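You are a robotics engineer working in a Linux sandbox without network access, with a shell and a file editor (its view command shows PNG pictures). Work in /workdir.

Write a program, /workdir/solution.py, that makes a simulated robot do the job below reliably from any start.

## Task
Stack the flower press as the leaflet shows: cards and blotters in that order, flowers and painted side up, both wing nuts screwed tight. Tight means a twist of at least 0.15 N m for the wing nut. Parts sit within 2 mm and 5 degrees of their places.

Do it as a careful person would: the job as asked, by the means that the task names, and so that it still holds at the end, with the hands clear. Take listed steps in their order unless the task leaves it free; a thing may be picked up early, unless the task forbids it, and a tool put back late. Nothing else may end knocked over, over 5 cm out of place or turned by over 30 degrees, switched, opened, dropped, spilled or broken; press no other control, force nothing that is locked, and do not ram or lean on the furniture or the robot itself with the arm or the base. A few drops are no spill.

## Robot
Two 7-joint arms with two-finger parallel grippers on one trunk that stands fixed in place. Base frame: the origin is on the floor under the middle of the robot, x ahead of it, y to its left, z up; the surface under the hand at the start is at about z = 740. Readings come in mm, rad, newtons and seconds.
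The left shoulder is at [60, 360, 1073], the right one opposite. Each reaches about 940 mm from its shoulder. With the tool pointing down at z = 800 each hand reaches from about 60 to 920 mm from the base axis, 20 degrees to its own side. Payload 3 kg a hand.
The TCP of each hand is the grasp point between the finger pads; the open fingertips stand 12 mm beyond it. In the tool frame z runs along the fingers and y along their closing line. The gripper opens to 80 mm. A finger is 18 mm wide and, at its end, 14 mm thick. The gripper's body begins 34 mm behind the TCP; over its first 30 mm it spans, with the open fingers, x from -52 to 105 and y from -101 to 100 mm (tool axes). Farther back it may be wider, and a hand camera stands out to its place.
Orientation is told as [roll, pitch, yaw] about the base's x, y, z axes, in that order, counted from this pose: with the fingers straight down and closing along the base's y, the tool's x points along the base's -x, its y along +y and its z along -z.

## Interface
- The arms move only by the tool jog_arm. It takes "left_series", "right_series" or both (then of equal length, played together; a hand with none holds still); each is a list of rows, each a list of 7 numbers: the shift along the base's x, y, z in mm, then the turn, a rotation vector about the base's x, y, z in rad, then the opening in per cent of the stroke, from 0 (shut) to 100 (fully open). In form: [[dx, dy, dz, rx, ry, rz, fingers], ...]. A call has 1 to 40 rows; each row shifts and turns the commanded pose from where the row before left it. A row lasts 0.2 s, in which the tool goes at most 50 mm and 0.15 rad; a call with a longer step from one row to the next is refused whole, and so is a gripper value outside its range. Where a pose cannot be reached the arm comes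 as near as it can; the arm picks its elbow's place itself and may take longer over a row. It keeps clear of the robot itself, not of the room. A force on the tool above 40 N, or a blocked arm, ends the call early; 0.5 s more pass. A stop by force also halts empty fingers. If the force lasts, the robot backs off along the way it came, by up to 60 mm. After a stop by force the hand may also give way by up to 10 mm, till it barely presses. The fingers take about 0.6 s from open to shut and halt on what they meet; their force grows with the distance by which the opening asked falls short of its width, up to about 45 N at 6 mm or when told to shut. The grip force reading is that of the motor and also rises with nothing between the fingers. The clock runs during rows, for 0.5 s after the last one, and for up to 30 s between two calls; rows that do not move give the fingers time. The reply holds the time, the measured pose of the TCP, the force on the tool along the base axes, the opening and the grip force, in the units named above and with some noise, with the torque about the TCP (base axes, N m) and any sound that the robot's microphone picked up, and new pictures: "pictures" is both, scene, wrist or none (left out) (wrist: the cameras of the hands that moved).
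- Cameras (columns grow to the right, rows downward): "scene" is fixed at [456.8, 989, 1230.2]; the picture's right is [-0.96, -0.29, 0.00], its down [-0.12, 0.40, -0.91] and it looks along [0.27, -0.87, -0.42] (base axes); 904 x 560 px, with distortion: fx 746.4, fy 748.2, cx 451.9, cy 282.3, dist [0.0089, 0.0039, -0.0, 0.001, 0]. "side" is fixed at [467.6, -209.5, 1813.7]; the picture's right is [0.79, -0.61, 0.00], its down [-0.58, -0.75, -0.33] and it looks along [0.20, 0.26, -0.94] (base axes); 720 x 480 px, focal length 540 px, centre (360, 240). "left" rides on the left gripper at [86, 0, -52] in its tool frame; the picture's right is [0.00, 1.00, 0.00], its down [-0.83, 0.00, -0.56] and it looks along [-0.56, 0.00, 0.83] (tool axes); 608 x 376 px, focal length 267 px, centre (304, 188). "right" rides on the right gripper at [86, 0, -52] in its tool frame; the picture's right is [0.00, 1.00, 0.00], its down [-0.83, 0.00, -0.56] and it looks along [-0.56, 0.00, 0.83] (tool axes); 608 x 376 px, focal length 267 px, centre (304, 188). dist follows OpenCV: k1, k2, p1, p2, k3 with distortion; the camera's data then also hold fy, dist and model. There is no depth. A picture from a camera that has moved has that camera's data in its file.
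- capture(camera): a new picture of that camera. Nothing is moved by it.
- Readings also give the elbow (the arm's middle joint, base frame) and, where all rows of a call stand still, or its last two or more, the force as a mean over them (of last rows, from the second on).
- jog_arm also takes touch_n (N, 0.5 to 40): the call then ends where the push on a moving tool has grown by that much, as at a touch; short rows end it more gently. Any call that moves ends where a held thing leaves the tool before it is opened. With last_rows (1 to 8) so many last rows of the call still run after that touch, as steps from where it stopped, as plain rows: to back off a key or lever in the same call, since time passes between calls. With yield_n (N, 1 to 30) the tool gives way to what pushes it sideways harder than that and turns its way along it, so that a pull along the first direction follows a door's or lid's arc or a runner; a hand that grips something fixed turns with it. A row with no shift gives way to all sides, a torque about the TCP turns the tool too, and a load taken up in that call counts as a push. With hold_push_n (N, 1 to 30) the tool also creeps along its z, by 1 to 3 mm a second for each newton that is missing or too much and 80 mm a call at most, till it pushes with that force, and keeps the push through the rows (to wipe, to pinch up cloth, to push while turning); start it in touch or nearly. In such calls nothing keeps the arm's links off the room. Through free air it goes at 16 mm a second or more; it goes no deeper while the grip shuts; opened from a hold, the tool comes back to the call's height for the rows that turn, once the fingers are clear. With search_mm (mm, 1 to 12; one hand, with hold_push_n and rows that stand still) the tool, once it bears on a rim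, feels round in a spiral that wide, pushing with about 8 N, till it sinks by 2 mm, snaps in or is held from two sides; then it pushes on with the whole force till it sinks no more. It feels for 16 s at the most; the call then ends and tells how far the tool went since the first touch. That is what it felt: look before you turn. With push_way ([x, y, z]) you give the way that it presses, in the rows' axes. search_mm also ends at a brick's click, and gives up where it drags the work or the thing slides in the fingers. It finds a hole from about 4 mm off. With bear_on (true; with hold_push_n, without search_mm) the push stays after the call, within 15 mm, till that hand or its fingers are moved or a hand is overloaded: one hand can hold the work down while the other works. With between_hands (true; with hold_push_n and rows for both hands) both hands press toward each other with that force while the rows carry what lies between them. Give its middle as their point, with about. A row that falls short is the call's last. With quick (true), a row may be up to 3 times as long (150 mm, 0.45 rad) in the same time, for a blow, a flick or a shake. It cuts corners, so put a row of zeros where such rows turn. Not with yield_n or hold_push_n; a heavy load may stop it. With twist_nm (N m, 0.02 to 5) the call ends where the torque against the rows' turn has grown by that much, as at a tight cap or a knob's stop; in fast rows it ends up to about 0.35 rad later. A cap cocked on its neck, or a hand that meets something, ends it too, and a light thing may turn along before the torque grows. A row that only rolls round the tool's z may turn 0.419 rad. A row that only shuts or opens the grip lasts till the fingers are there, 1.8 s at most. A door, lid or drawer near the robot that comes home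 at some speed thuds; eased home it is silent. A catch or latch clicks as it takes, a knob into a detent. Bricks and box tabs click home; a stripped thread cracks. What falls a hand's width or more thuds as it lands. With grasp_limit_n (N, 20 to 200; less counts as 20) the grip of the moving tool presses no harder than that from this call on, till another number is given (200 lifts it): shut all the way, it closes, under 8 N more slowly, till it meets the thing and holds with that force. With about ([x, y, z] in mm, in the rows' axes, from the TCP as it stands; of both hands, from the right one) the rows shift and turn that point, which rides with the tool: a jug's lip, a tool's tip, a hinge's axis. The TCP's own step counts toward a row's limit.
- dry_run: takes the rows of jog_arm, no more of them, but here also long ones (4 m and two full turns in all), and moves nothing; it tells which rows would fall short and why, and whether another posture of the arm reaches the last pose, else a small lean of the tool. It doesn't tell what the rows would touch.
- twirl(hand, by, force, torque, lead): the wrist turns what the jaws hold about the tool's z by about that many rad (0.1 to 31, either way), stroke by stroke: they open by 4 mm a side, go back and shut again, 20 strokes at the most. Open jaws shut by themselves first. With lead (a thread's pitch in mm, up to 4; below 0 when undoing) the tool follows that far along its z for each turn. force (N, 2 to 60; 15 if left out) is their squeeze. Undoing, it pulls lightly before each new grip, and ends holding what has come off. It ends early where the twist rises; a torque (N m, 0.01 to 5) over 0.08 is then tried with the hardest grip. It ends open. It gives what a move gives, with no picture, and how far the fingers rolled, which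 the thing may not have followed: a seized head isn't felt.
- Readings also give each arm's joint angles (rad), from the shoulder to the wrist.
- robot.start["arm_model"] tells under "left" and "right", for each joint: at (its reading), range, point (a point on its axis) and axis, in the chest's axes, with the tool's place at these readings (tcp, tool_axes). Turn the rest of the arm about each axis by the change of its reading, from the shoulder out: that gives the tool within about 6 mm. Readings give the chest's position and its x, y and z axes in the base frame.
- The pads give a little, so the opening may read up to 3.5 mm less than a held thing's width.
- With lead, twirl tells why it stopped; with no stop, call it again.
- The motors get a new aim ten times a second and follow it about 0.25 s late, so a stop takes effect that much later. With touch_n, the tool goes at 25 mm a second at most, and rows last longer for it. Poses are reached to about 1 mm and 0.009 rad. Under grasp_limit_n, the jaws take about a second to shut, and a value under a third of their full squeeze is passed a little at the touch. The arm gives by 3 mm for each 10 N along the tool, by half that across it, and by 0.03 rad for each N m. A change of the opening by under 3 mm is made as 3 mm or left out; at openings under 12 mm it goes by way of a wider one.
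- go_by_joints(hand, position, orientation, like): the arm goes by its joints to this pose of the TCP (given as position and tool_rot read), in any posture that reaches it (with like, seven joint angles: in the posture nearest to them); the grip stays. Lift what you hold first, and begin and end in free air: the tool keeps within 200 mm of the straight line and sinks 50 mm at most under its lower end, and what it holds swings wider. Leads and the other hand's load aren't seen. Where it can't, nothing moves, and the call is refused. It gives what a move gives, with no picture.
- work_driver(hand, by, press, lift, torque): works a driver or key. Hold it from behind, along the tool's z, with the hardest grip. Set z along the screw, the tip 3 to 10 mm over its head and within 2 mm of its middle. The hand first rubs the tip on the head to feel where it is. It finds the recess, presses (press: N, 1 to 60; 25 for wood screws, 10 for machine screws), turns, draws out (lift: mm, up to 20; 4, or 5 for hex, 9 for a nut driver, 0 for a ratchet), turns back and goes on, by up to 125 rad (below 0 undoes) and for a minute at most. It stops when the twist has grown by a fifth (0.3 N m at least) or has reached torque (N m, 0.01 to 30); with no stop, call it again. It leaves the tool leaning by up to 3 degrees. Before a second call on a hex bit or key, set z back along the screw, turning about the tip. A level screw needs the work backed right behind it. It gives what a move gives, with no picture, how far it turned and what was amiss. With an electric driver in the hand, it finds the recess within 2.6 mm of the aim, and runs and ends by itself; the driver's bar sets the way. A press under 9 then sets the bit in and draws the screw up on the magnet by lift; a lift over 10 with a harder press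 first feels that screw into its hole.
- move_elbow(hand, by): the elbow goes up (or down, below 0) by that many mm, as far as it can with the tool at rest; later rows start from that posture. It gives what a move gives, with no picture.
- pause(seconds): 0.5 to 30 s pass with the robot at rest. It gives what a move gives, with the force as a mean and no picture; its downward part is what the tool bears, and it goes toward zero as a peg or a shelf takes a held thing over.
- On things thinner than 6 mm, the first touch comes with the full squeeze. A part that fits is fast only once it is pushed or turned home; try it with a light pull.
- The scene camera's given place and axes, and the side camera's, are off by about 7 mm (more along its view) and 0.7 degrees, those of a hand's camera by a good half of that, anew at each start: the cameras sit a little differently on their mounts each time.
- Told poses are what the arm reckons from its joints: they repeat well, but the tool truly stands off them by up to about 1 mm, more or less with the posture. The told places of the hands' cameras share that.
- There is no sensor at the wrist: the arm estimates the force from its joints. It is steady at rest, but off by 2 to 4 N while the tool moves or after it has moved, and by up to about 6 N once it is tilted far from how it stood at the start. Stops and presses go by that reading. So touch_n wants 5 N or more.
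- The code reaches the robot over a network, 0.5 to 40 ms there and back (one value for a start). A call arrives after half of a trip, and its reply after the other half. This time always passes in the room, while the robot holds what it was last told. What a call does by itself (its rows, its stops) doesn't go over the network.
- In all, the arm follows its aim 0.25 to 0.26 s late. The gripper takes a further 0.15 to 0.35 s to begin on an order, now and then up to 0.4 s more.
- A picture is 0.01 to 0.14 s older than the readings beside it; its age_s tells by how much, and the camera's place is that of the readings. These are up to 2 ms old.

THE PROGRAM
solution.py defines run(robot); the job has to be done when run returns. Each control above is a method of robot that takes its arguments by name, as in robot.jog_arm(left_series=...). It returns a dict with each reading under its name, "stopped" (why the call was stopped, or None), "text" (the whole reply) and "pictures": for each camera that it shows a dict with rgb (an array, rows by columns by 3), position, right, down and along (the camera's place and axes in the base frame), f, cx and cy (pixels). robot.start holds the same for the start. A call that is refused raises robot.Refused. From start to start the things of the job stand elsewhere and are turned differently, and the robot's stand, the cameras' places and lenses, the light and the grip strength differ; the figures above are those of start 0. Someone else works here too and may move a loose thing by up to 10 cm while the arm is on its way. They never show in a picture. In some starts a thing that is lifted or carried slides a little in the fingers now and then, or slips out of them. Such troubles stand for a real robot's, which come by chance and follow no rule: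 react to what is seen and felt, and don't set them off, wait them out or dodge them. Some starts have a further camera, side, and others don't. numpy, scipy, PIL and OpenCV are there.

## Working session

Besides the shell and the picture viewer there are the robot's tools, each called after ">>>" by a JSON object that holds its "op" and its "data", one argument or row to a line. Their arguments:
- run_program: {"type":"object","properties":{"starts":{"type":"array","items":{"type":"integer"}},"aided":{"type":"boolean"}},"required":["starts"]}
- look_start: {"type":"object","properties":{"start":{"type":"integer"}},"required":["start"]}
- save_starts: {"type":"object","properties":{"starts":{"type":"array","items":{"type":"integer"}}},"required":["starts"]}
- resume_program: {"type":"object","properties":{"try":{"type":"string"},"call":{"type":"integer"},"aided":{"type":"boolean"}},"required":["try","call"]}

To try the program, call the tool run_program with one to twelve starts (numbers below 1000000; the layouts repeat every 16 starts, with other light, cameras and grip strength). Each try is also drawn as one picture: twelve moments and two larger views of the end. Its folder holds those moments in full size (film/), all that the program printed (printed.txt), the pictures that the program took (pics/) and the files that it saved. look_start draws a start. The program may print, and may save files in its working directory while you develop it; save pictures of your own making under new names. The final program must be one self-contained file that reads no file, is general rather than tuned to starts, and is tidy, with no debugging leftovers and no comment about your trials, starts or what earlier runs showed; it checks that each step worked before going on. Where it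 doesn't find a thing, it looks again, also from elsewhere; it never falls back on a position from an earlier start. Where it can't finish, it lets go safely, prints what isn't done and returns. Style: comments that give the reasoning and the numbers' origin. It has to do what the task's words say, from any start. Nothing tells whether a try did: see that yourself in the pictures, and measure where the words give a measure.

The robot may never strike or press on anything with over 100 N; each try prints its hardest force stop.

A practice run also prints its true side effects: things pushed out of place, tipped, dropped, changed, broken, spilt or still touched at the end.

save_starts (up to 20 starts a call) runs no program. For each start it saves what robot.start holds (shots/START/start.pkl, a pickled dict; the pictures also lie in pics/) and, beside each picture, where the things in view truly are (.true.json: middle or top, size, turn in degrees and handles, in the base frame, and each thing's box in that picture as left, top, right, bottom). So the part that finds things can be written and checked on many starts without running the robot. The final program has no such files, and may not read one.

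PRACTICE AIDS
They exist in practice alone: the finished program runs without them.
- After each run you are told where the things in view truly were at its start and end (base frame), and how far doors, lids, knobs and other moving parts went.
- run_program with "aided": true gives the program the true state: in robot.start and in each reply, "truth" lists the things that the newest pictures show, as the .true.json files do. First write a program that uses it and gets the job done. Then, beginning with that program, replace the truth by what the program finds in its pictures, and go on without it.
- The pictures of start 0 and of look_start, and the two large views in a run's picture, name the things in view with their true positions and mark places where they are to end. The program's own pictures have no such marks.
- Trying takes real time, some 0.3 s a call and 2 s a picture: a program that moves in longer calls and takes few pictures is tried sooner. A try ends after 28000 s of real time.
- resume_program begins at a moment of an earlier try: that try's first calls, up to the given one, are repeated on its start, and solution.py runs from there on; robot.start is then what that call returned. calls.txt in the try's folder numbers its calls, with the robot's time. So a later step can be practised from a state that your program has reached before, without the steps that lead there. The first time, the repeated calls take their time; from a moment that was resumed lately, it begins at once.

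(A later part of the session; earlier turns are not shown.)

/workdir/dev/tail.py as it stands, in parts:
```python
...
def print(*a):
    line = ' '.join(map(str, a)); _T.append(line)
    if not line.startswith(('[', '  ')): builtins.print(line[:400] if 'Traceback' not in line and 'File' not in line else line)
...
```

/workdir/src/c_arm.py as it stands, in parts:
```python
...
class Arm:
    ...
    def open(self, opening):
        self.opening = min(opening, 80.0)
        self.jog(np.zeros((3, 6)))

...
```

>>> {"op": "run_program", "data": {
  "starts": [925970,764099,540676,840734,429817,60369,150284,170077,899862,392248,967099,284544]
}}

```text
start 925970: the program ran to its end; ended at 876 s after 532 calls; force stops 0; side effects: none; picture: runs/052_start925970/film.png
truly, at the start (base frame, mm): press base middle [707.0, 98.0, 768.0], turned 11.0 degrees; press card middle [516.0, 374.0, 756.0], turned -85.0 degrees; pansy blotter middle [689.0, -137.0, 755.0], turned -100.0 degrees; press card middle [602.0, 384.0, 756.0], turned -84.0 degrees; fern blotter middle [520.0, -103.0, 755.0], turned -101.0 degrees; press card middle [687.0, 394.0, 756.0], turned -83.0 degrees; daisy blotter middle [605.0, -120.0, 755.0], turned -103.0 degrees; press card middle [773.0, 404.0, 756.0], turned -82.0 degrees; top board middle [773.0, -154.0, 759.0], turned -102.0 degrees; wing nut middle [662.0, 237.0, 750.0], turned 176.0 degrees; wing nut middle [539.0, 154.0, 750.0], turned 93.0 degrees; drying rest middle [645.0, 389.0, 747.0], turned -83.0 degrees; drying rest middle [647.0, -129.0, 747.0], turned -102.0 degrees
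truly, at the end (base frame, mm): press base middle [679.0, 81.0, 768.0], turned 7.0 degrees; press card middle [678.0, 81.0, 754.0], turned 7.0 degrees; pansy blotter middle [678.0, 81.0, 757.0], turned -173.0 degrees; press card middle [678.0, 81.0, 761.0], turned 7.0 degrees; fern blotter middle [678.0, 82.0, 764.0], turned -173.0 degrees; press card middle [678.0, 82.0, 768.0], turned 7.0 degrees; daisy blotter middle [678.0, 82.0, 771.0], turned -173.0 degrees; press card middle [678.0, 82.0, 775.0], turned 7.0 degrees; top board middle [678.0, 82.0, 782.0], turned -173.0 degrees; wing nut middle [760.0, 91.0, 797.0], turned -159.0 degrees; wing nut middle [597.0, 71.0, 797.0], turned -163.0 degrees; drying rest middle [647.0, -129.0, 747.0], turned -102.0 degrees; drying rest middle [645.0, 389.0, 747.0], turned -83.0 degrees
The press is stacked and both wing nuts are tight.

start 764099: the program ran to its end; ended at 898 s after 541 calls; force stops 1, the hardest at 40 N; side effects: none; picture: runs/052_start764099/film.png
truly, at the start (base frame, mm): press base middle [686.0, 160.0, 768.0], turned 11.0 degrees; press card middle [548.0, 383.0, 756.0], turned -80.0 degrees; pansy blotter middle [725.0, -198.0, 755.0], turned -83.0 degrees; press card middle [632.0, 399.0, 756.0], turned -79.0 degrees; fern blotter middle [554.0, -214.0, 755.0], turned -84.0 degrees; press card middle [717.0, 416.0, 756.0], turned -78.0 degrees; daisy blotter middle [639.0, -206.0, 755.0], turned -86.0 degrees; press card middle [801.0, 433.0, 756.0], turned -77.0 degrees; top board middle [811.0, -190.0, 759.0], turned -85.0 degrees; wing nut middle [692.0, 39.0, 750.0], turned 98.0 degrees; wing nut middle [530.0, 159.0, 750.0], turned -83.0 degrees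; drying rest middle [682.0, -202.0, 747.0], turned -85.0 degrees; drying rest middle [675.0, 408.0, 747.0], turned -79.0 degrees; leaflet middle [1037.0, 73.0, 873.0], turned -96.0 degrees
truly, at the end (base frame, mm): press base middle [646.0, 122.0, 768.0], turned 5.0 degrees; press card middle [645.0, 121.0, 754.0], turned 5.0 degrees; pansy blotter middle [647.0, 121.0, 757.0], turned -175.0 degrees; press card middle [646.0, 122.0, 761.0], turned 5.0 degrees; fern blotter middle [646.0, 123.0, 764.0], turned -175.0 degrees; press card middle [647.0, 122.0, 768.0], turned 5.0 degrees; daisy blotter middle [646.0, 122.0, 771.0], turned -175.0 degrees; press card middle [647.0, 121.0, 775.0], turned 5.0 degrees; top board middle [646.0, 123.0, 782.0], turned -175.0 degrees; wing nut middle [728.0, 129.0, 797.0], turned -153.0 degrees; wing nut middle [564.0, 114.0, 797.0], turned 18.0 degrees; drying rest middle [682.0, -202.0, 747.0], turned -85.0 degrees; drying rest middle [675.0, 408.0, 747.0], turned -79.0 degrees
The press is stacked and both wing nuts are tight.

start 540676: the program ran to its end; ended at 943 s after 578 calls; force stops 0; side effects: none; picture: runs/052_start540676/film.png
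truly, at the start (base frame, mm): press base middle [703.0, 132.0, 768.0], turned -69.0 degrees; press card middle [633.0, 431.0, 756.0], turned -102.0 degrees; pansy blotter middle [812.0, -190.0, 755.0], turned -99.0 degrees; press card middle [717.0, 414.0, 756.0], turned -101.0 degrees; fern blotter middle [643.0, -158.0, 755.0], turned -100.0 degrees; press card middle [802.0, 398.0, 756.0], turned -100.0 degrees; daisy blotter middle [727.0, -174.0, 755.0], turned -102.0 degrees; press card middle [886.0, 382.0, 756.0], turned -99.0 degrees; top board middle [896.0, -206.0, 759.0], turned -101.0 degrees; wing nut middle [573.0, 117.0, 750.0], turned -22.0 degrees; wing nut middle [662.0, -10.0, 750.0], turned 54.0 degrees; drying rest middle [770.0, -182.0, 747.0], turned -101.0 degrees; drying rest middle [760.0, 406.0, 747.0], turned -101.0 degrees
truly, at the end (base frame, mm): press base middle [641.0, 122.0, 768.0], turned -67.0 degrees; press card middle [642.0, 122.0, 754.0], turned -67.0 degrees; pansy blotter middle [641.0, 122.0, 757.0], turned -67.0 degrees; press card middle [641.0, 122.0, 761.0], turned -67.0 degrees; fern blotter middle [641.0, 122.0, 764.0], turned -67.0 degrees; press card middle [641.0, 122.0, 768.0], turned -67.0 degrees; daisy blotter middle [642.0, 123.0, 771.0], turned -67.0 degrees; press card middle [641.0, 122.0, 775.0], turned -67.0 degrees; top board middle [641.0, 122.0, 782.0], turned -67.0 degrees; wing nut middle [610.0, 197.0, 797.0], turned 31.0 degrees; wing nut middle [673.0, 46.0, 797.0], turned 71.0 degrees; drying rest middle [760.0, 406.0, 747.0], turned -101.0 degrees
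The press is stacked and both wing nuts are tight.

start 840734: the program ran to its end; ended at 883 s after 526 calls; force stops 0; side effects: none; picture: runs/052_start840734/film.png
truly, at the start (base frame, mm): press base middle [562.0, 165.0, 768.0], turned -179.0 degrees; press card middle [507.0, 320.0, 756.0], turned -93.0 degrees; pansy blotter middle [673.0, -226.0, 755.0], turned -103.0 degrees; press card middle [593.0, 318.0, 756.0], turned -92.0 degrees; fern blotter middle [507.0, -183.0, 755.0], turned -103.0 degrees; press card middle [679.0, 316.0, 756.0], turned -91.0 degrees; daisy blotter middle [590.0, -204.0, 755.0], turned -105.0 degrees; press card middle [765.0, 315.0, 756.0], turned -90.0 degrees; top board middle [757.0, -247.0, 759.0], turned -104.0 degrees; wing nut middle [548.0, -16.0, 750.0], turned -92.0 degrees; wing nut middle [778.0, 97.0, 750.0], turned -70.0 degrees; drying rest middle [632.0, -215.0, 747.0], turned -104.0 degrees; drying rest middle [636.0, 317.0, 747.0], turned -91.0 degrees; leaflet middle [942.0, 54.0, 873.0], turned -91.0 degrees
truly, at the end (base frame, mm): press base middle [562.0, 173.0, 768.0], turned -179.0 degrees; press card middle [562.0, 174.0, 754.0], turned 1.0 degrees; pansy blotter middle [561.0, 174.0, 757.0], turned 1.0 degrees; press card middle [561.0, 174.0, 761.0], turned 1.0 degrees; fern blotter middle [562.0, 174.0, 764.0], turned 1.0 degrees; press card middle [561.0, 173.0, 768.0], turned 1.0 degrees; daisy blotter middle [563.0, 174.0, 771.0], turned 1.0 degrees; press card middle [562.0, 174.0, 775.0], turned 1.0 degrees; top board middle [562.0, 174.0, 782.0], turned 1.0 degrees; wing nut middle [480.0, 172.0, 797.0], turned -78.0 degrees; wing nut middle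 [643.0, 175.0, 797.0], turned 27.0 degrees; drying rest middle [636.0, 317.0, 747.0], turned -91.0 degrees
The press is stacked and both wing nuts are tight.

start 429817: the program ran to its end; ended at 863 s after 505 calls; force stops 0; side effects: none; picture: runs/052_start429817/film.png
truly, at the start (base frame, mm): press base middle [644.0, 153.0, 768.0], turned 20.0 degrees; press card middle [529.0, 371.0, 756.0], turned -96.0 degrees; pansy blotter middle [699.0, -153.0, 755.0], turned -86.0 degrees; press card middle [615.0, 365.0, 756.0], turned -95.0 degrees; fern blotter middle [527.0, -160.0, 755.0], turned -86.0 degrees; press card middle [700.0, 358.0, 756.0], turned -94.0 degrees; daisy blotter middle [613.0, -156.0, 755.0], turned -88.0 degrees; press card middle [786.0, 352.0, 756.0], turned -93.0 degrees; top board middle [785.0, -149.0, 759.0], turned -87.0 degrees; wing nut middle [791.0, 120.0, 750.0], turned 180.0 degrees; wing nut middle [654.0, -18.0, 750.0], turned -128.0 degrees; drying rest middle [657.0, 362.0, 747.0], turned -94.0 degrees; drying rest middle [656.0, -155.0, 747.0], turned -87.0 degrees
truly, at the end (base frame, mm): press base middle [622.0, 150.0, 768.0], turned 28.0 degrees; press card middle [621.0, 149.0, 754.0], turned 28.0 degrees; pansy blotter middle [621.0, 150.0, 757.0], turned -153.0 degrees; press card middle [621.0, 149.0, 761.0], turned 27.0 degrees; fern blotter middle [622.0, 150.0, 764.0], turned -153.0 degrees; press card middle [622.0, 150.0, 768.0], turned 27.0 degrees; daisy blotter middle [622.0, 150.0, 771.0], turned -153.0 degrees; press card middle [621.0, 150.0, 775.0], turned 27.0 degrees; top board middle [622.0, 150.0, 782.0], turned -152.0 degrees; wing nut middle [695.0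, 188.0, 797.0], turned -135.0 degrees; wing nut middle [549.0, 112.0, 797.0], turned -71.0 degrees; drying rest middle [657.0, 362.0, 747.0], turned -94.0 degrees; drying rest middle [656.0, -155.0, 747.0], turned -87.0 degrees
The press is stacked and both wing nuts are tight.

start 60369: the program ran to its end; ended at 828 s after 503 calls; force stops 0; side effects: none; picture: runs/052_start60369/film.png
truly, at the start (base frame, mm): press base middle [572.0, 37.0, 768.0], turned 58.0 degrees; press card middle [511.0, 277.0, 756.0], turned -97.0 degrees; pansy blotter middle [659.0, -284.0, 755.0], turned -91.0 degrees; press card middle [597.0, 269.0, 756.0], turned -96.0 degrees; fern blotter middle [487.0, -276.0, 755.0], turned -92.0 degrees; press card middle [682.0, 261.0, 756.0], turned -95.0 degrees; daisy blotter middle [573.0, -280.0, 755.0], turned -94.0 degrees; press card middle [768.0, 252.0, 756.0], turned -94.0 degrees; top board middle [745.0, -288.0, 759.0], turned -93.0 degrees; wing nut middle [659.0, -126.0, 750.0], turned 10.0 degrees; wing nut middle [734.0, -1.0, 750.0], turned -102.0 degrees; drying rest middle [616.0, -282.0, 747.0], turned -93.0 degrees; drying rest middle [639.0, 265.0, 747.0], turned -96.0 degrees
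truly, at the end (base frame, mm): press base middle [565.0, 39.0, 768.0], turned 52.0 degrees; press card middle [566.0, 40.0, 754.0], turned -128.0 degrees; pansy blotter middle [566.0, 39.0, 757.0], turned -128.0 degrees; press card middle [566.0, 39.0, 761.0], turned -128.0 degrees; fern blotter middle [566.0, 39.0, 764.0], turned -128.0 degrees; press card middle [565.0, 40.0, 768.0], turned -128.0 degrees; daisy blotter middle [565.0, 39.0, 771.0], turned -128.0 degrees; press card middle [565.0, 39.0, 775.0], turned -128.0 degrees; top board middle [566.0, 39.0, 782.0], turned -128.0 degrees; wing nut middle [515.0, -26.0, 797.0], turned 88.0 degrees; wing nut middle [615.0, 104.0, 797.0], turned -98.0 degrees; drying rest middle [639.0, 265.0, 747.0], turned -96.0 degrees
The press is stacked and both wing nuts are tight.

start 150284: the program ran to its end; ended at 976 s after 593 calls; force stops 1, the hardest at 40 N; side effects: none; picture: runs/052_start150284/film.png
truly, at the start (base frame, mm): press base middle [637.0, 174.0, 768.0], turned -178.0 degrees; press card middle [524.0, 579.0, 756.0], turned -84.0 degrees; pansy blotter middle [689.0, 10.0, 755.0], turned -82.0 degrees; press card middle [609.0, 590.0, 756.0], turned -83.0 degrees; fern blotter middle [518.0, -9.0, 755.0], turned -83.0 degrees; press card middle [695.0, 601.0, 756.0], turned -82.0 degrees; daisy blotter middle [604.0, 0.0, 755.0], turned -85.0 degrees; press card middle [780.0, 612.0, 756.0], turned -81.0 degrees; top board middle [775.0, 20.0, 759.0], turned -84.0 degrees; wing nut middle [652.0, 345.0, 750.0], turned -54.0 degrees; wing nut middle [893.0, 97.0, 750.0], turned -33.0 degrees; drying rest middle [647.0, 5.0, 747.0], turned -84.0 degrees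; drying rest middle [652.0, 596.0, 747.0], turned -83.0 degrees
truly, at the end (base frame, mm): press base middle [606.0, 168.0, 768.0], turned 178.0 degrees; press card middle [607.0, 167.0, 754.0], turned -2.0 degrees; pansy blotter middle [606.0, 168.0, 757.0], turned 178.0 degrees; press card middle [607.0, 168.0, 761.0], turned -2.0 degrees; fern blotter middle [607.0, 168.0, 764.0], turned 178.0 degrees; press card middle [607.0, 168.0, 768.0], turned -2.0 degrees; daisy blotter middle [607.0, 168.0, 771.0], turned 178.0 degrees; press card middle [607.0, 168.0, 775.0], turned -2.0 degrees; top board middle [607.0, 167.0, 782.0], turned -2.0 degrees; wing nut middle [688.0, 164.0, 797.0], turned 31.0 degrees; wing nut middle [524.0, 171.0, 797.0], turned 34.0 degrees; drying rest middle [647.0, 5.0, 747.0], turned -84.0 degrees
The press is stacked and both wing nuts are tight.

start 170077: the program ran to its end; ended at 859 s after 509 calls; force stops 0; side effects: none; picture: runs/052_start170077/film.png
truly, at the start (base frame, mm): press base middle [547.0, 71.0, 768.0], turned -128.0 degrees; press card middle [508.0, 315.0, 756.0], turned -102.0 degrees; pansy blotter middle [796.0, -225.0, 755.0], turned -97.0 degrees; press card middle [593.0, 300.0, 756.0], turned -101.0 degrees; fern blotter middle [625.0, -200.0, 755.0], turned -97.0 degrees; press card middle [677.0, 285.0, 756.0], turned -100.0 degrees; daisy blotter middle [710.0, -213.0, 755.0], turned -99.0 degrees; press card middle [762.0, 269.0, 756.0], turned -99.0 degrees; top board middle [881.0, -237.0, 759.0], turned -98.0 degrees; wing nut middle [693.0, 13.0, 750.0], turned -117.0 degrees; wing nut middle [729.0, -68.0, 750.0], turned 101.0 degrees; drying rest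 middle [753.0, -219.0, 747.0], turned -98.0 degrees
truly, at the end (base frame, mm): press base middle [547.0, 67.0, 768.0], turned -125.0 degrees; press card middle [547.0, 67.0, 754.0], turned -125.0 degrees; pansy blotter middle [548.0, 67.0, 757.0], turned -125.0 degrees; press card middle [547.0, 68.0, 761.0], turned -125.0 degrees; fern blotter middle [547.0, 68.0, 764.0], turned -125.0 degrees; press card middle [547.0, 67.0, 768.0], turned -125.0 degrees; daisy blotter middle [547.0, 67.0, 771.0], turned -125.0 degrees; press card middle [547.0, 67.0, 775.0], turned -125.0 degrees; top board middle [547.0, 67.0, 782.0], turned -125.0 degrees; wing nut middle [595.0, 134.0, 797.0], turned 29.0 degrees; wing nut middle [500.0, 0.0, 797.0], turned 85.0 degrees; drying rest middle [635.0, 292.0, 747.0], turned -100.0 degrees
The press is stacked and both wing nuts are tight.

start 899862: the program ran to its end; ended at 870 s after 507 calls; force stops 0; side effects: none; picture: runs/052_start899862/film.png
truly, at the start (base frame, mm): press base middle [556.0, 189.0, 768.0], turned -78.0 degrees; press card middle [530.0, 418.0, 756.0], turned -81.0 degrees; pansy blotter middle [766.0, -108.0, 755.0], turned -90.0 degrees; press card middle [615.0, 434.0, 756.0], turned -80.0 degrees; fern blotter middle [594.0, -103.0, 755.0], turned -91.0 degrees; press card middle [699.0, 450.0, 756.0], turned -79.0 degrees; daisy blotter middle [680.0, -105.0, 755.0], turned -93.0 degrees; press card middle [784.0, 465.0, 756.0], turned -78.0 degrees; top board middle [852.0, -110.0, 759.0], turned -92.0 degrees; wing nut middle [702.0, 296.0, 750.0], turned -141.0 degrees; wing nut middle [693.0, 159.0, 750.0], turned -120.0 degrees; drying rest middle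 [657.0, 442.0, 747.0], turned -79.0 degrees; drying rest middle [723.0, -107.0, 747.0], turned -92.0 degrees
truly, at the end (base frame, mm): press base middle [559.0, 189.0, 768.0], turned -70.0 degrees; press card middle [560.0, 188.0, 754.0], turned -70.0 degrees; pansy blotter middle [560.0, 188.0, 757.0], turned -70.0 degrees; press card middle [559.0, 188.0, 761.0], turned -70.0 degrees; fern blotter middle [559.0, 189.0, 764.0], turned -70.0 degrees; press card middle [560.0, 188.0, 768.0], turned -70.0 degrees; daisy blotter middle [559.0, 189.0, 771.0], turned -69.0 degrees; press card middle [560.0, 189.0, 775.0], turned -70.0 degrees; top board middle [559.0, 189.0, 782.0], turned -70.0 degrees; wing nut middle [530.0, 265.0, 797.0], turned -131.0 degrees; wing nut middle [588.0, 112.0, 797.0], turned 29.0 degrees; drying rest middle [657.0, 442.0, 747.0], turned -79.0 degrees
Trying again to lay the top board: it slipped out of the fingers.
The press is stacked and both wing nuts are tight.

start 392248: the program ran to its end; ended at 180 s after 127 calls; force stops 0; side effects: none; picture: runs/052_start392248/film.png
truly, at the start (base frame, mm): press base middle [605.0, 64.0, 768.0], turned -104.0 degrees; press card middle [565.0, 361.0, 756.0], turned -76.0 degrees; pansy blotter middle [677.0, -192.0, 755.0], turned -79.0 degrees; press card middle [647.0, 384.0, 756.0], turned -75.0 degrees; fern blotter middle [507.0, -220.0, 755.0], turned -80.0 degrees; press card middle [730.0, 408.0, 756.0], turned -74.0 degrees; daisy blotter middle [592.0, -206.0, 755.0], turned -82.0 degrees; press card middle [813.0, 432.0, 756.0], turned -73.0 degrees; top board middle [761.0, -178.0, 759.0], turned -81.0 degrees; wing nut middle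 [821.0, 149.0, 750.0], turned 150.0 degrees; wing nut middle [614.0, 222.0, 750.0], turned -68.0 degrees; drying rest middle [634.0, -199.0, 747.0], turned -81.0 degrees; drying rest middle [689.0, 396.0, 747.0], turned -74.0 degrees
truly, at the end (base frame, mm): press base middle [602.0, 65.0, 768.0], turned -105.0 degrees; press card middle [601.0, 65.0, 754.0], turned -105.0 degrees; pansy blotter middle [602.0, 49.0, 783.0], turned -105.0 degrees; press card middle [647.0, 384.0, 756.0], turned -75.0 degrees; fern blotter middle [507.0, -220.0, 755.0], turned -80.0 degrees; press card middle [730.0, 408.0, 756.0], turned -74.0 degrees; daisy blotter middle [592.0, -206.0, 755.0], turned -82.0 degrees; press card middle [813.0, 432.0, 756.0], turned -73.0 degrees; top board middle [761.0, -178.0, 759.0], turned -81.0 degrees; wing nut middle [821.0, 149.0, 750.0], turned 150.0 degrees; wing nut middle [614.0, 222.0, 750.0], turned -68.0 degrees; drying rest middle [689.0, 396.0, 747.0], turned -74.0 degrees; drying rest middle [634.0, -199.0, 747.0], turned -81.0 degrees
Trying again to lay the pansy blotter: it slipped out of the fingers.
Trying again to lay the pansy blotter: there is no room to get at the pansy blotter.
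Trying again to lay the pansy blotter: there is no room to get at the pansy blotter.
Trying again to lay the pansy blotter: there is no room to get at the pansy blotter.
Trying again to lay the pansy blotter: there is no room to get at the pansy blotter.
Trying again to lay the pansy blotter: there is no room to get at the pansy blotter.
Trying again to lay the pansy blotter: there is no room to get at the pansy blotter.
Stopped: could not lay the pansy blotter.  Not done: pansy blotter, card, fern blotter, card, daisy blotter, card, top board, wing nut, wing nut.

start 967099: the program ran to its end; ended at 904 s after 540 calls; force stops 0; side effects: none; picture: runs/052_start967099/film.png
truly, at the start (base frame, mm): press base middle [674.0, -75.0, 768.0], turned -171.0 degrees; press card middle [494.0, 329.0, 756.0], turned -97.0 degrees; pansy blotter middle [669.0, -263.0, 755.0], turned -91.0 degrees; press card middle [580.0, 321.0, 756.0], turned -96.0 degrees; fern blotter middle [497.0, -257.0, 755.0], turned -91.0 degrees; press card middle [666.0, 313.0, 756.0], turned -95.0 degrees; daisy blotter middle [583.0, -260.0, 755.0], turned -93.0 degrees; press card middle [751.0, 305.0, 756.0], turned -94.0 degrees; top board middle [755.0, -267.0, 759.0], turned -92.0 degrees; wing nut middle [614.0, 48.0, 750.0], turned -51.0 degrees; wing nut middle [672.0, 75.0, 750.0], turned -146.0 degrees; drying rest middle [626.0, -262.0, 747.0], turned -92.0 degrees
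truly, at the end (base frame, mm): press base middle [673.0, -75.0, 768.0], turned -174.0 degrees; press card middle [674.0, -75.0, 754.0], turned 6.0 degrees; pansy blotter middle [673.0, -76.0, 757.0], turned -174.0 degrees; press card middle [673.0, -75.0, 761.0], turned 6.0 degrees; fern blotter middle [673.0, -76.0, 764.0], turned -174.0 degrees; press card middle [673.0, -76.0, 768.0], turned 6.0 degrees; daisy blotter middle [673.0, -74.0, 771.0], turned -174.0 degrees; press card middle [673.0, -74.0, 775.0], turned 6.0 degrees; top board middle [673.0, -75.0, 782.0], turned -174.0 degrees; wing nut middle [755.0, -66.0, 797.0], turned -111.0 degrees; wing nut middle [592.0, -84.0, 797.0], turned -170.0 degrees; drying rest middle [626.0, -262.0, 747.0], turned -92.0 degrees
Trying again to screw a wing nut on: the nut is not where it was.
The press is stacked and both wing nuts are tight.

start 284544: the program ran to its end; ended at 887 s after 524 calls; force stops 0; side effects: none; picture: runs/052_start284544/film.png
truly, at the start (base frame, mm): press base middle [632.0, 134.0, 768.0], turned -67.0 degrees; press card middle [595.0, 379.0, 756.0], turned -79.0 degrees; pansy blotter middle [713.0, -140.0, 755.0], turned -84.0 degrees; press card middle [679.0, 398.0, 756.0], turned -78.0 degrees; fern blotter middle [541.0, -152.0, 755.0], turned -85.0 degrees; press card middle [763.0, 417.0, 756.0], turned -77.0 degrees; daisy blotter middle [627.0, -146.0, 755.0], turned -87.0 degrees; press card middle [847.0, 435.0, 756.0], turned -76.0 degrees; top board middle [799.0, -133.0, 759.0], turned -86.0 degrees; wing nut middle [737.0, 40.0, 750.0], turned 9.0 degrees; wing nut middle [788.0, 106.0, 750.0], turned -30.0 degrees; drying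 rest middle [670.0, -143.0, 747.0], turned -86.0 degrees; drying rest middle [721.0, 407.0, 747.0], turned -77.0 degrees
truly, at the end (base frame, mm): press base middle [635.0, 136.0, 768.0], turned -60.0 degrees; press card middle [636.0, 136.0, 754.0], turned -60.0 degrees; pansy blotter middle [635.0, 137.0, 757.0], turned -60.0 degrees; press card middle [635.0, 136.0, 761.0], turned -60.0 degrees; fern blotter middle [634.0, 136.0, 764.0], turned -60.0 degrees; press card middle [635.0, 136.0, 768.0], turned -60.0 degrees; daisy blotter middle [635.0, 137.0, 771.0], turned -60.0 degrees; press card middle [634.0, 137.0, 775.0], turned -60.0 degrees; top board middle [635.0, 136.0, 782.0], turned -60.0 degrees; wing nut middle [676.0, 65.0, 797.0], turned 20.0 degrees; wing nut middle [594.0, 207.0, 797.0], turned 45.0 degrees; drying rest middle [670.0, -143.0, 747.0], turned -86.0 degrees
The press is stacked and both wing nuts are tight.
```

View /workdir/runs/052_start392248/film.png

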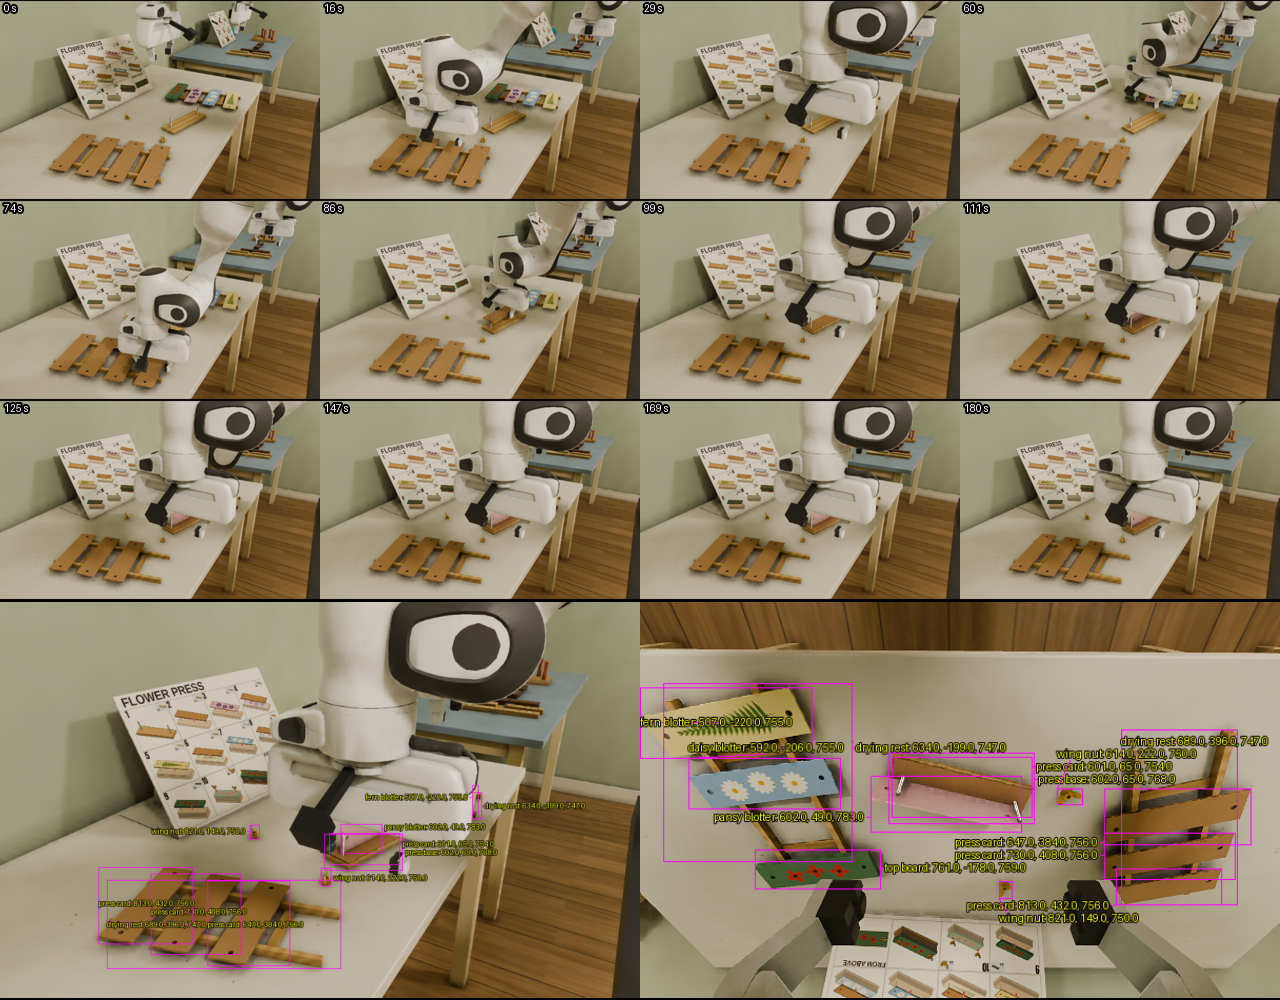

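```bash
cd /workdir && sed -n 50,130p runs/052_start392248/calls.txt | cut -c1-170; ls runs/052_start392248/pics | tail -40 | tr '\n' ' '
```

```text
50 84.1 s jog_arm
51 86.2 s jog_arm
52 86.2 s capture
53 88.1 s jog_arm
54 89.4 s jog_arm
55 90.9 s jog_arm
56 91.8 s jog_arm
57 91.8 s capture
58 95.1 s jog_arm
59 98.6 s jog_arm
60 98.6 s capture
61 101.1 s jog_arm
62 101.1 s capture
63 102.5 s jog_arm
64 103.4 s jog_arm
65 105.1 s jog_arm
66 107.0 s jog_arm
67 108.9 s jog_arm
68 111.2 s jog_arm
69 113.1 s jog_arm
70 114.7 s jog_arm
71 115.8 s jog_arm
72 117.2 s jog_arm
73 117.2 s capture
74 118.2 s jog_arm
75 118.2 s capture
76 121.5 s jog_arm
77 121.5 s capture
78 124.7 s jog_arm
79 124.7 s capture
80 126.2 s jog_arm
81 126.2 s capture
82 127.9 s jog_arm
83 127.9 s capture
84 131.5 s jog_arm
85 131.5 s capture
86 134.9 s jog_arm
87 134.9 s capture
88 136.6 s jog_arm
89 136.6 s capture
90 139.9 s jog_arm
91 139.9 s capture
92 142.7 s jog_arm
93 142.7 s capture
94 143.8 s jog_arm
95 143.8 s capture
96 147.4 s jog_arm
97 147.4 s capture
98 150.2 s jog_arm
99 150.2 s capture
100 151.3 s jog_arm
101 151.3 s capture
102 154.2 s jog_arm
103 154.2 s capture
104 157.0 s jog_arm
105 157.0 s capture
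106 158.1 s jog_arm
107 158.1 s capture
108 161.0 s jog_arm
109 161.0 s capture
110 163.8 s jog_arm
111 163.8 s capture
112 164.9 s jog_arm
113 164.9 s capture
114 168.6 s jog_arm
115 168.6 s capture
116 171.5 s jog_arm
117 171.5 s capture
118 172.6 s jog_arm
119 172.6 s capture
120 174.6 s jog_arm
121 174.6 s capture
122 176.6 s jog_arm
123 176.6 s capture
124 179.3 s jog_arm
125 179.3 s capture
126 180.3 s jog_arm
127 180.3 s capture
107_right.json 107_right.png 110_right.json 110_right.png 112_right.json 112_right.png 114_right.json 114_right.png 117_right.json 117_right.png 119_right.json 119_right.png 121_right.json 121_right.png 123_right.json 123_right.png 126_right.json 126_right.png 128_right.json 128_right.png 130_right.json 130_right.png 132_right.json 132_right.png 134_right.json 134_right.png 137_right.json 137_right.png 139_right.json 139_right.png 141_right.json 141_right.png 143_right.json 143_right.png 145_right.json 145_right.png 148_right.json 148_right.png 150_right.json 150_right.png 
```

```bash
cd /workdir && ls runs/052_start392248/pics/*right.png | tr '\n' ' ' | sed 's#runs/052_start392248/pics/##g'; python3 - <<'E'
import cv2,glob,numpy as np
fs=sorted(glob.glob('/workdir/runs/052_start392248/pics/*_right.png'))
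fs=[f for f in fs if 70<=int(f.split('/')[-1][:3])<=104]
print(len(fs))
ims=[]
for f in fs[:9]:
    im=cv2.imread(f); cv2.putText(im,f.split('/')[-1],(5,20),0,0.6,(0,0,255),2); ims.append(im)
while len(ims)%3: ims.append(ims[0]*0)
cv2.imwrite('/workdir/dev/m.png',np.vstack([np.hstack(ims[i:i+3]) for i in range(0,len(ims),3)]))
E
```

```text
000_right.png 004_right.png 023_right.png 025_right.png 029_right.png 031_right.png 033_right.png 073_right.png 075_right.png 089_right.png 091_right.png 093_right.png 096_right.png 098_right.png 100_right.png 103_right.png 105_right.png 107_right.png 110_right.png 112_right.png 114_right.png 117_right.png 119_right.png 121_right.png 123_right.png 126_right.png 128_right.png 130_right.png 132_right.png 134_right.png 137_right.png 139_right.png 141_right.png 143_right.png 145_right.png 148_right.png 150_right.png 9
```

View /workdir/dev/m.png

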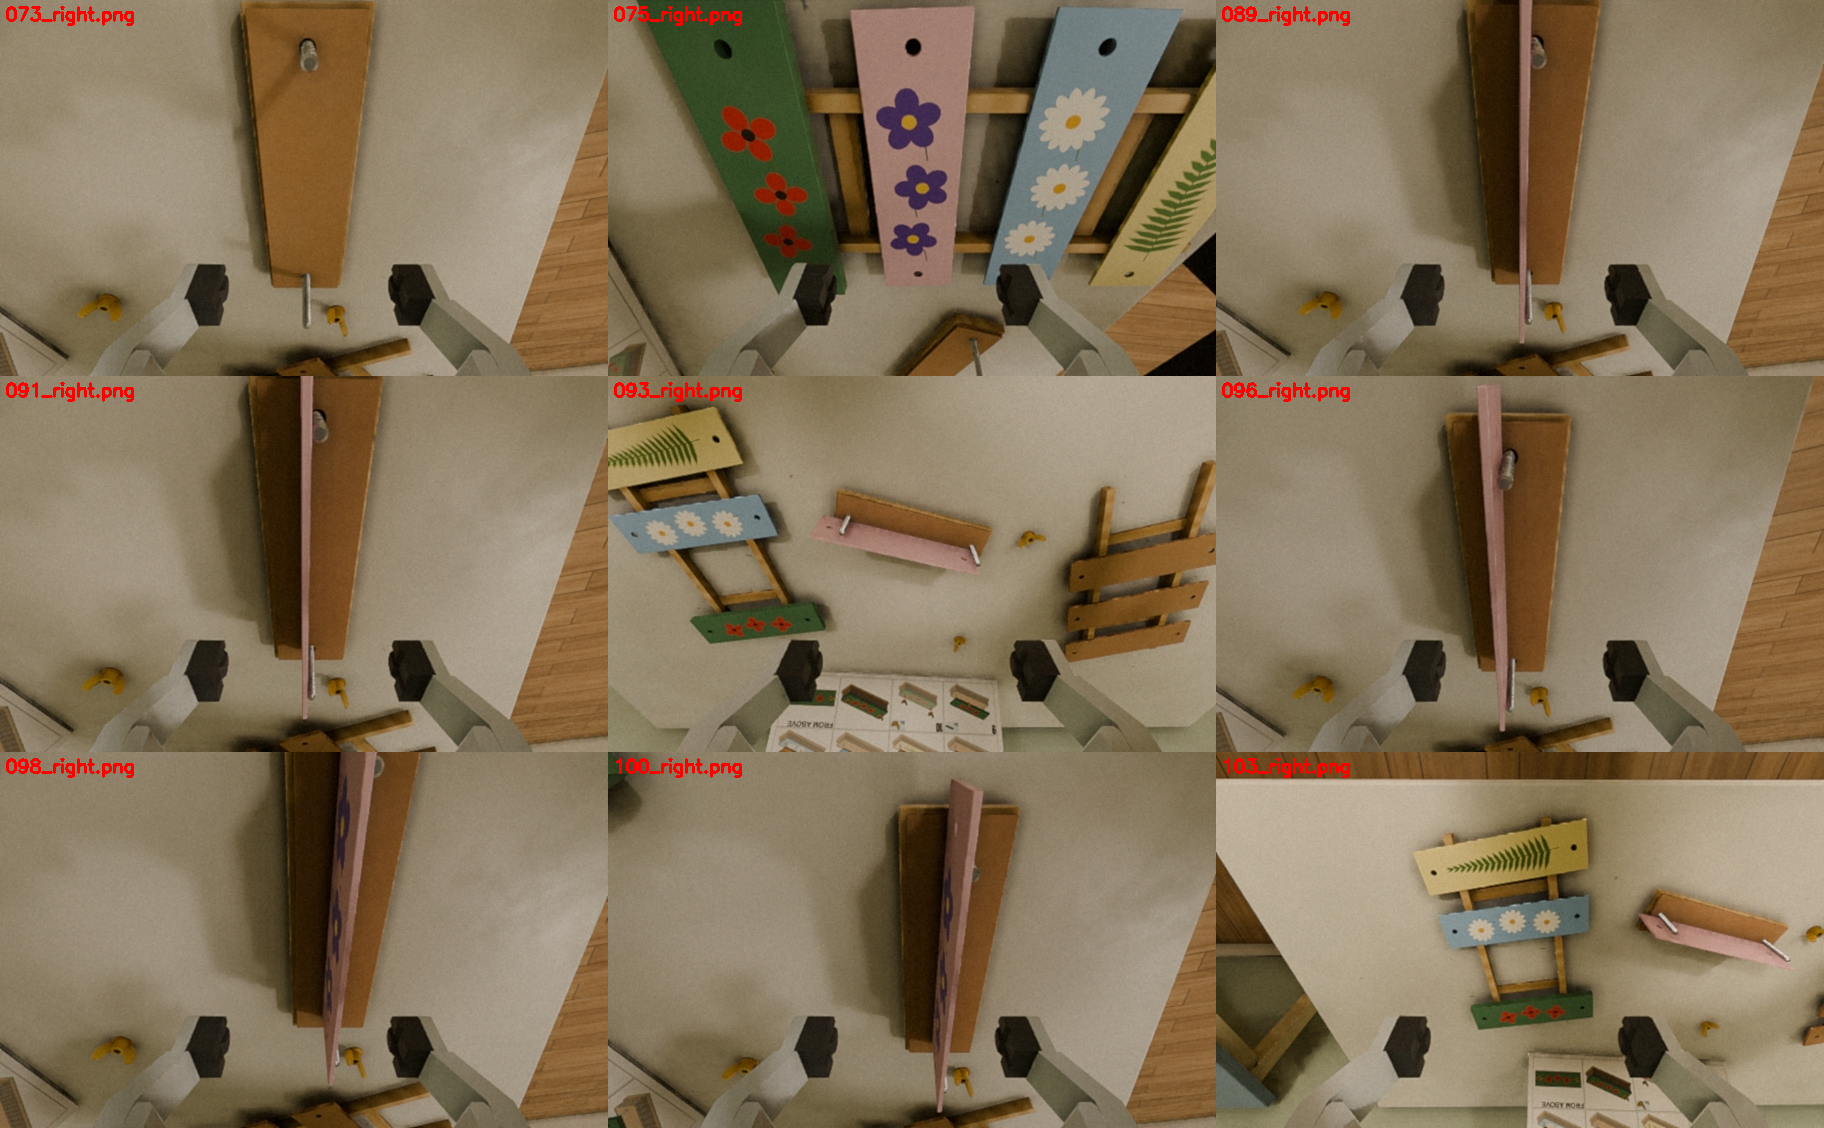

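```bash
cd /workdir && grep -H "Trying again" runs/0[345]*/printed.txt | grep -v "no room to get at the pansy" | sed 's#runs/##;s#/printed.txt:Trying again to##' | grep -E "^0(4[0-5]|52)" | cut -c1-130; python3 - <<'E'
import pickle,glob,numpy as np
for d in sorted(glob.glob('runs/*_start*')):
    try: L=pickle.load(open(d+'/log.pkl','rb'))
    except Exception as e: continue
    if len(L)<300: continue
    for i,(n,k,r) in enumerate(L):
        if r.get('stopped') and 'left the tool' in r['stopped']:
            s='left' if 'left_series' in k else 'right'
            j=i
            while 'grasp_limit_n' not in L[j][1]: j-=1
            g=L[j][2]
            print(d[5:],i,s,'dt %.1f'%(r['time_s']-g['time_s']),'w %.0f'%g[s+'_grip_width'],np.round(g[s+'_position']),np.round(r[s+'_position']))
E
ls dev
```

```text
040_start100 screw a wing nut on: the left arm can't get there.
040_start102 screw a wing nut on: the nut is not where it was.
040_start96 lay the card: it hangs askew in the fingers.
040_start96 lay the card: it hangs askew in the fingers.
040_start99 screw a wing nut on: the nut is not where it was.
041_start106 lay the pansy blotter: it hangs askew in the fingers.
041_start109 lay the pansy blotter: it hangs askew in the fingers.
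041_start109 lay the top board: it hangs askew in the fingers.
041_start109 screw a wing nut on: the nut is not where it was.
041_start111 screw a wing nut on: it slipped out of the fingers.
042_start116 screw a wing nut on: it slipped out of the fingers.
042_start116 screw a wing nut on: the fingers missed the nut.
042_start119 lay the card: it hangs askew in the fingers.
042_start119 lay the top board: it slipped out of the fingers.
043_start120 screw a wing nut on: the nut is not where it was.
043_start120 screw a wing nut on: it slipped out of the fingers.
043_start124 lay the fern blotter: it hangs askew in the fingers.
043_start124 lay the fern blotter: it hangs askew in the fingers.
043_start124 lay the daisy blotter: it hangs askew in the fingers.
043_start124 lay the daisy blotter: the daisy blotter doesn't lie flat on the stack.
043_start125 lay the top board: it slipped out of the fingers.
044_start15620 screw a wing nut on: it slipped out of the fingers.
044_start15620 screw a wing nut on: the fingers missed the nut.
044_start15620 screw a wing nut on: the fingers missed the nut.
044_start15620 screw a wing nut on: the fingers missed the nut.
044_start3200 lay the top board: it slipped out of the fingers.
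044_start4822 lay the daisy blotter: it slipped out of the fingers.
044_start612009 screw a wing nut on: the nut is not where it was.
044_start90003 lay the card: it hangs askew in the fingers.
044_start90003 screw a wing nut on: it slipped out of the fingers.
045_start116 lay the fern blotter: it hangs askew in the fingers.
045_start116 lay the top board: it hangs askew in the fingers.
052_start392248 lay the pansy blotter: it slipped out of the fingers.
052_start899862 lay the top board: it slipped out of the fingers.
052_start967099 screw a wing nut on: the nut is not where it was.
015_start12 120 right dt 3.3 w 53 [518. -17. 760.] [539.  29. 823.]
015_start12 269 left dt 5.7 w 11 [652. 346. 756.] [697. 246. 835.]
017_start4 41 left dt 1.2 w 60 [703. 131. 757.] [703. 131. 782.]
021_start10 44 left dt 1.4 w 60 [717.  77. 758.] [717.  76. 782.]
021_start12 46 left dt 1.1 w 60 [636. 174. 758.] [636. 174. 782.]
021_start12 244 left dt 1.3 w 56 [742.  29. 761.] [742.  29. 796.]
024_start29 386 right dt 3.6 w 11 [729. -69. 757.] [616. -18. 835.]
041_start111 432 right dt 1.2 w 11 [656. 126. 757.] [656. 126. 800.]
042_start116 266 left dt 0.7 w 33 [574. 117. 769.] [574. 118. 773.]
042_start119 237 right dt 1.6 w 56 [ 767. -114.  761.] [ 766. -114.  818.]
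043_start120 417 left dt 1.4 w 11 [817. 212. 756.] [818. 212. 815.]
043_start125 220 right dt 4.5 w 56 [ 815. -235.  761.] [ 704. -152.  822.]
046_start132 153 left dt 1.3 w 33 [761. 281. 756.] [760. 282. 796.]
base.py
calls.py
col.py
e1.py
e2.py
e3.py
e4.py
e5.py
e6.py
e7.py
e8.py
ed.py
events.py
fing.png
fit0.py
jv.py
links.py
m.png
mk.py
mont.py
mounts.pkl
nutlib.py
o.png
off.py
plain.py
rp.py
solution_044.py
solution_052.py
t_cal.py
t_cal2.py
t_coarse.py
t_col2.py
t_fall.py
t_fine.py
t_flare.py
t_geo.py
t_held.py
t_ik.py
t_leaf.py
t_lying.py
t_moved.py
t_nut.py
t_nut2.py
t_perch.py
t_rake.py
t_rake2.py
t_room.py
t_stack.py
t_stack2.py
t_stack3.py
t_stock.py
t_table.py
t_tight.py
t_tone.py
tail.py
v1.py
x1.py
x2.py
x3.py
x4.py
x5.py
x6.py
x7.py
```

```bash
cd /workdir && for f in x1 x2 x3 x4; do echo "## $f"; cat dev/$f.py | cut -c1-220; done; cat dev/calls.py; cat runs/052_start392248/printed.txt | head -3; python3 -c "
import json;d=json.load(open('shots/8/pics/000_scene.true.json'));print(d['things'][1])"
```

```text
## x1

def _tr(r):
    T = r['truth']; T = T['things'] if isinstance(T, dict) else T
    return [(t['name'][-4:], t['centre'][:2], t['yaw']) for t in T if 'base' in t['name'] or 'nut' in t['name']]
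def _run(robot):
    S = pickle.loads(_SNAP); j = _restore(robot, S); j.tight = [1, -1]; j.turned = 12.4 * np.pi
    end = 1
    for push in (8, 14, 20, 26):
        arm = j.nearest_arm(j.bolt(end)); j.measure_press(arm)
        nut = j.nut_on_bolt(arm, end)
        print('before', _tr(robot.log[-1][2]), 'rel %.1f' % np.degrees(wrap(yaw_of(nut) - yaw_of(j.press), np.pi)))
        middle, wings = arm.bearing(nut), yaw_of(nut)
        ahead = (wings - middle + np.radians(70)) % np.pi - np.radians(70)
        hand = pose_at(*nut[:2, 3], j.nut_foot + NUT_GRIP, middle + ahead)
        arm.opening = NUT_OPENING; arm.go(at_height(hand, TRAVEL_Z)); arm.go(hand, 60, within=0.7); arm.grip(200); arm.bear_down(push)
        arm.jog([(0, 0, 0, 0, 0, -0.06)] * 11, hold_push_n=push)
        print('push', push, 'tw', arm.read('wrist_torque')[2], _tr(robot.log[-1][2]))
        if push == 14:  # friction of the press on the table
            f0 = arm.force; arm.jog([(0, -3, 0, 0, 0, 0)] * 6, hold_push_n=26); f1 = arm.force; print('slide', f0, f1, _tr(robot.log[-1][2]))
            arm.jog([(0, 3, 0, 0, 0, 0)] * 10, hold_push_n=26); print('slide', arm.force, _tr(robot.log[-1][2]))
        arm.open(NUT_OPENING); arm.jog([(0, 0, push * .85, 0, 0, 0)]); arm.rise()
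        T = [t for t in _tr(robot.log[-1][2]) if t[0] == 'base'][0]; j.press = facing(pose_at(*T[1], BOLT_TOP, np.radians(T[2])), yaw_of(j.press))
    j.leave()
## x2

def _nut(robot):
    T = robot.log[-1][2]['truth']; T = T['things'] if isinstance(T, dict) else T
    return [t for t in T if 'nut' in t['name'] and t['centre'][2] < 780]
def _run(robot):
    S = pickle.loads(_SNAP); j = _restore(robot, S)
    arm = j.right
    spot = pose_at(690, -40)
    def tip(lean, side, floor=12):
        hand = pose_at(*spot[:2, 3], 0, arm.bearing(spot) + side * np.pi / 2, np.radians(lean))
        hand = shifted(hand, z=TABLE + floor - hand_points(hand)[:, 2].min())
        arm.rise(speed=60)
        j.travel(arm, at_height(hand, 880), 150)
        print('joints', arm.read('joint angles'), arm.read('elbow'), j.hand_fits(hand))
        arm.go(shifted(hand, z=25), 80); t = arm.feel(hand, speed=20)
        print('at', t, _ps(arm.pose), _nut(robot))
        robot.capture(camera='scene')
        arm.open(50); arm.rise(880); print('fell', lean, _nut(robot))
    def first():
        nut, view = j.find_nut(-1)
        _, hand = j.free_grasp(nut, view, 42, [arm], (90,))
        j.take_nut(arm, nut, hand, 42.0); print('width', arm.width)
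        try: tip(75, 1)
        except Mishap: print(_nut(robot)); raise
    j.retry('x', first)
    for lean in (75, 68, 82):
        t = _nut(robot)[0]; v = j.look_down(arm, t['centre'][0] - 10, t['centre'][1], 945); print(_nut(robot))
        break
## x3

import random
_done = set()
def _tr(name):
    T = _R.log[-1][2].get('truth') or []; T = T['things'] if isinstance(T, dict) else T
    p = _R.log[-1][2]
    return T
def _drop(j, arm, target, key):
    if key in _done: return
    _done.add(key)
    f = _rnd.uniform(0.15, 1.0); rows = arm.rows_to(target, 150)
    arm.jog(rows[:max(1, round(f * len(rows)))]); w = arm.width
    arm.open(w + 12); arm.jog(np.zeros((3, 6))); arm.grip(20); _R.capture(camera='scene')
    T = [t for t in _tr('') if key[0] in t['name']]
    t = min(T, key=lambda t: np.hypot(*(np.array(t['centre'][:2]) - arm.pose[:2, 3])) + 500 * (t['centre'][2] < j.stack_top and apart(pose_at(*t['centre']), j.press) < 3), default=None)
    print('DROP', len(_R.log) - 1, key[0], 'f%.2f' % f, t and (t['centre'], t['yaw'], t['tilt'], 'off press', into(j.press, t['centre'])[:2].round().tolist()))
    raise Mishap('it slipped out of the fingers')
_thread, _start_nut = Job.thread, Job.start_nut
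def _t(j, arm, board):
    _drop(j, arm, at_height(arm.handy(j.press) @ np.linalg.inv(j.held), CARRY_Z), (board.name, len(j.stack))); return _thread(j, arm, board)
def _s(j, arm, end):
    arm.rise(speed=60); _drop(j, arm, pose_at(*j.bolt(end)[:2, 3], TRAVEL_Z, arm.bearing(j.bolt(end)) + np.pi / 2), ('nut', end)); return _start_nut(j, arm, end)
Job.thread, Job.start_nut = _t, _s
def _quick(j, arm, nut): arm.rise()
Job.screw_down = _quick
_run0 = _run
def _run(robot):
    global _rnd
    _rnd = random.Random(str(robot.start['left_position']) + _SEED); _done.clear(); _run0(robot)
## x4

import random
def _nut():
    _R.capture(camera='scene')
    T = _R.log[-1][2]['truth']; T = T['things'] if isinstance(T, dict) else T
    return [(t['centre'], t['yaw'], t['tilt']) for t in T if 'nut' in t['name'] and np.hypot(*(np.array(t['centre'][:2]) - _J.bolt(1)[:2, 3])) > 10]
def _s(j, arm, end):
    # throws the nut down somewhere near the press, tilted
    arm.rise(870, 80)
    while True:
        x, y = _rnd.uniform(-130, 130), _rnd.choice((-1, 1)) * _rnd.uniform(45, 130)
        p = j.press @ pose_at(x, y)
        hand = pose_at(*p[:2, 3], 850, arm.mid_yaw(p) + _rnd.uniform(-1.5, 1.5), pitch=0.4, roll=0.25)
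        if arm.reaches(hand, 30) and j.hand_fits(hand) and j.on_table(p, 60) and not j.in_leaflet(p[:3, 3], 200): break
    arm.go(at_height(hand, 880)); arm.go(hand); arm.open(50); arm.jog(np.zeros((4, 6))); n = _nut()
    print('THROWN', len(_R.log) - 1, n, n and into(j.press, n[0][0])[:2].round())
    raise Mishap('thrown')
Job.start_nut = _s
_rn = Job.right_nut
def _r(j, *a):
    _rn(j, *a); print('RIGHTED', len(_R.log) - 1, _nut(), j.nuts[-1][:2, 3].round())
Job.right_nut = _r
_fn = Job.fetch_nut
def _f(j, *a):
    _fn(j, *a); print('FETCHED', len(_R.log) - 1, _nut())
Job.fetch_nut = _f
def _run(robot):
    global _J, _rnd
    _rnd = random.Random(_SEED)
    _J = j = _restore(robot, pickle.loads(_SNAP)); j.nuts = [level(j.busy.pose, TABLE)]
    for k in range(_N):
        try: j.bring_nut(-1)
        except Mishap as why:
            if 'thrown' not in str(why): print('MISHAP', len(_R.log) - 1, why, _nut())
            j.let_go()
            if 'thrown' not in str(why):
                b=[a.read('joint angles')[0] for a in j.arms]; j.ease_arms(); print('EASED',b,[a.read('joint angles') for a in j.arms if a is j.busy])
import pickle,sys,numpy as np
L=pickle.load(open('/workdir/runs/%s/log.pkl'%sys.argv[1],'rb'))
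want=sys.argv[4:] 
for n in range(int(sys.argv[2]),min(int(sys.argv[3]),len(L))):
    name,kw,r=L[n]; T=r.get('truth') or []; T=T['things'] if isinstance(T,dict) else T
    tr=[(t['centre'],t['yaw'],t['tilt']) for t in T if any(w in t['name'] for w in want)]
    if name!='jog_arm': print(n,name,tr); continue
    h='left' if 'left_series' in kw else 'right'; s=np.array(kw[h+'_series'])
    print(n,h[0],len(s),s[:,:6].sum(0).round(1)[[0,1,2,5]].tolist(),int(s[-1,6]),[v for k,v in kw.items() if 'series' not in k],r[h+'_position'],r[h+'_tool_rot'][2],'F',r[h+'_contact_force'],'tw',r[h+'_wrist_torque'][2],'w',r[h+'_grip_width'],(r['stopped'] or '')[:18],str(tr).replace('.0','')[1:-1])
Trying again to lay the pansy blotter: it slipped out of the fingers.
Trying again to lay the pansy blotter: there is no room to get at the pansy blotter.
Trying again to lay the pansy blotter: there is no room to get at the pansy blotter.
{'name': 'press card', 'centre': [565.0, 361.0, 756.0], 'size': [194.0, 54.0, 4.0], 'yaw': -76.0, 'tilt': 0, 'foot_top_z': [754.0, 758.0], 'box': [286, 275, 373, 306]}
```

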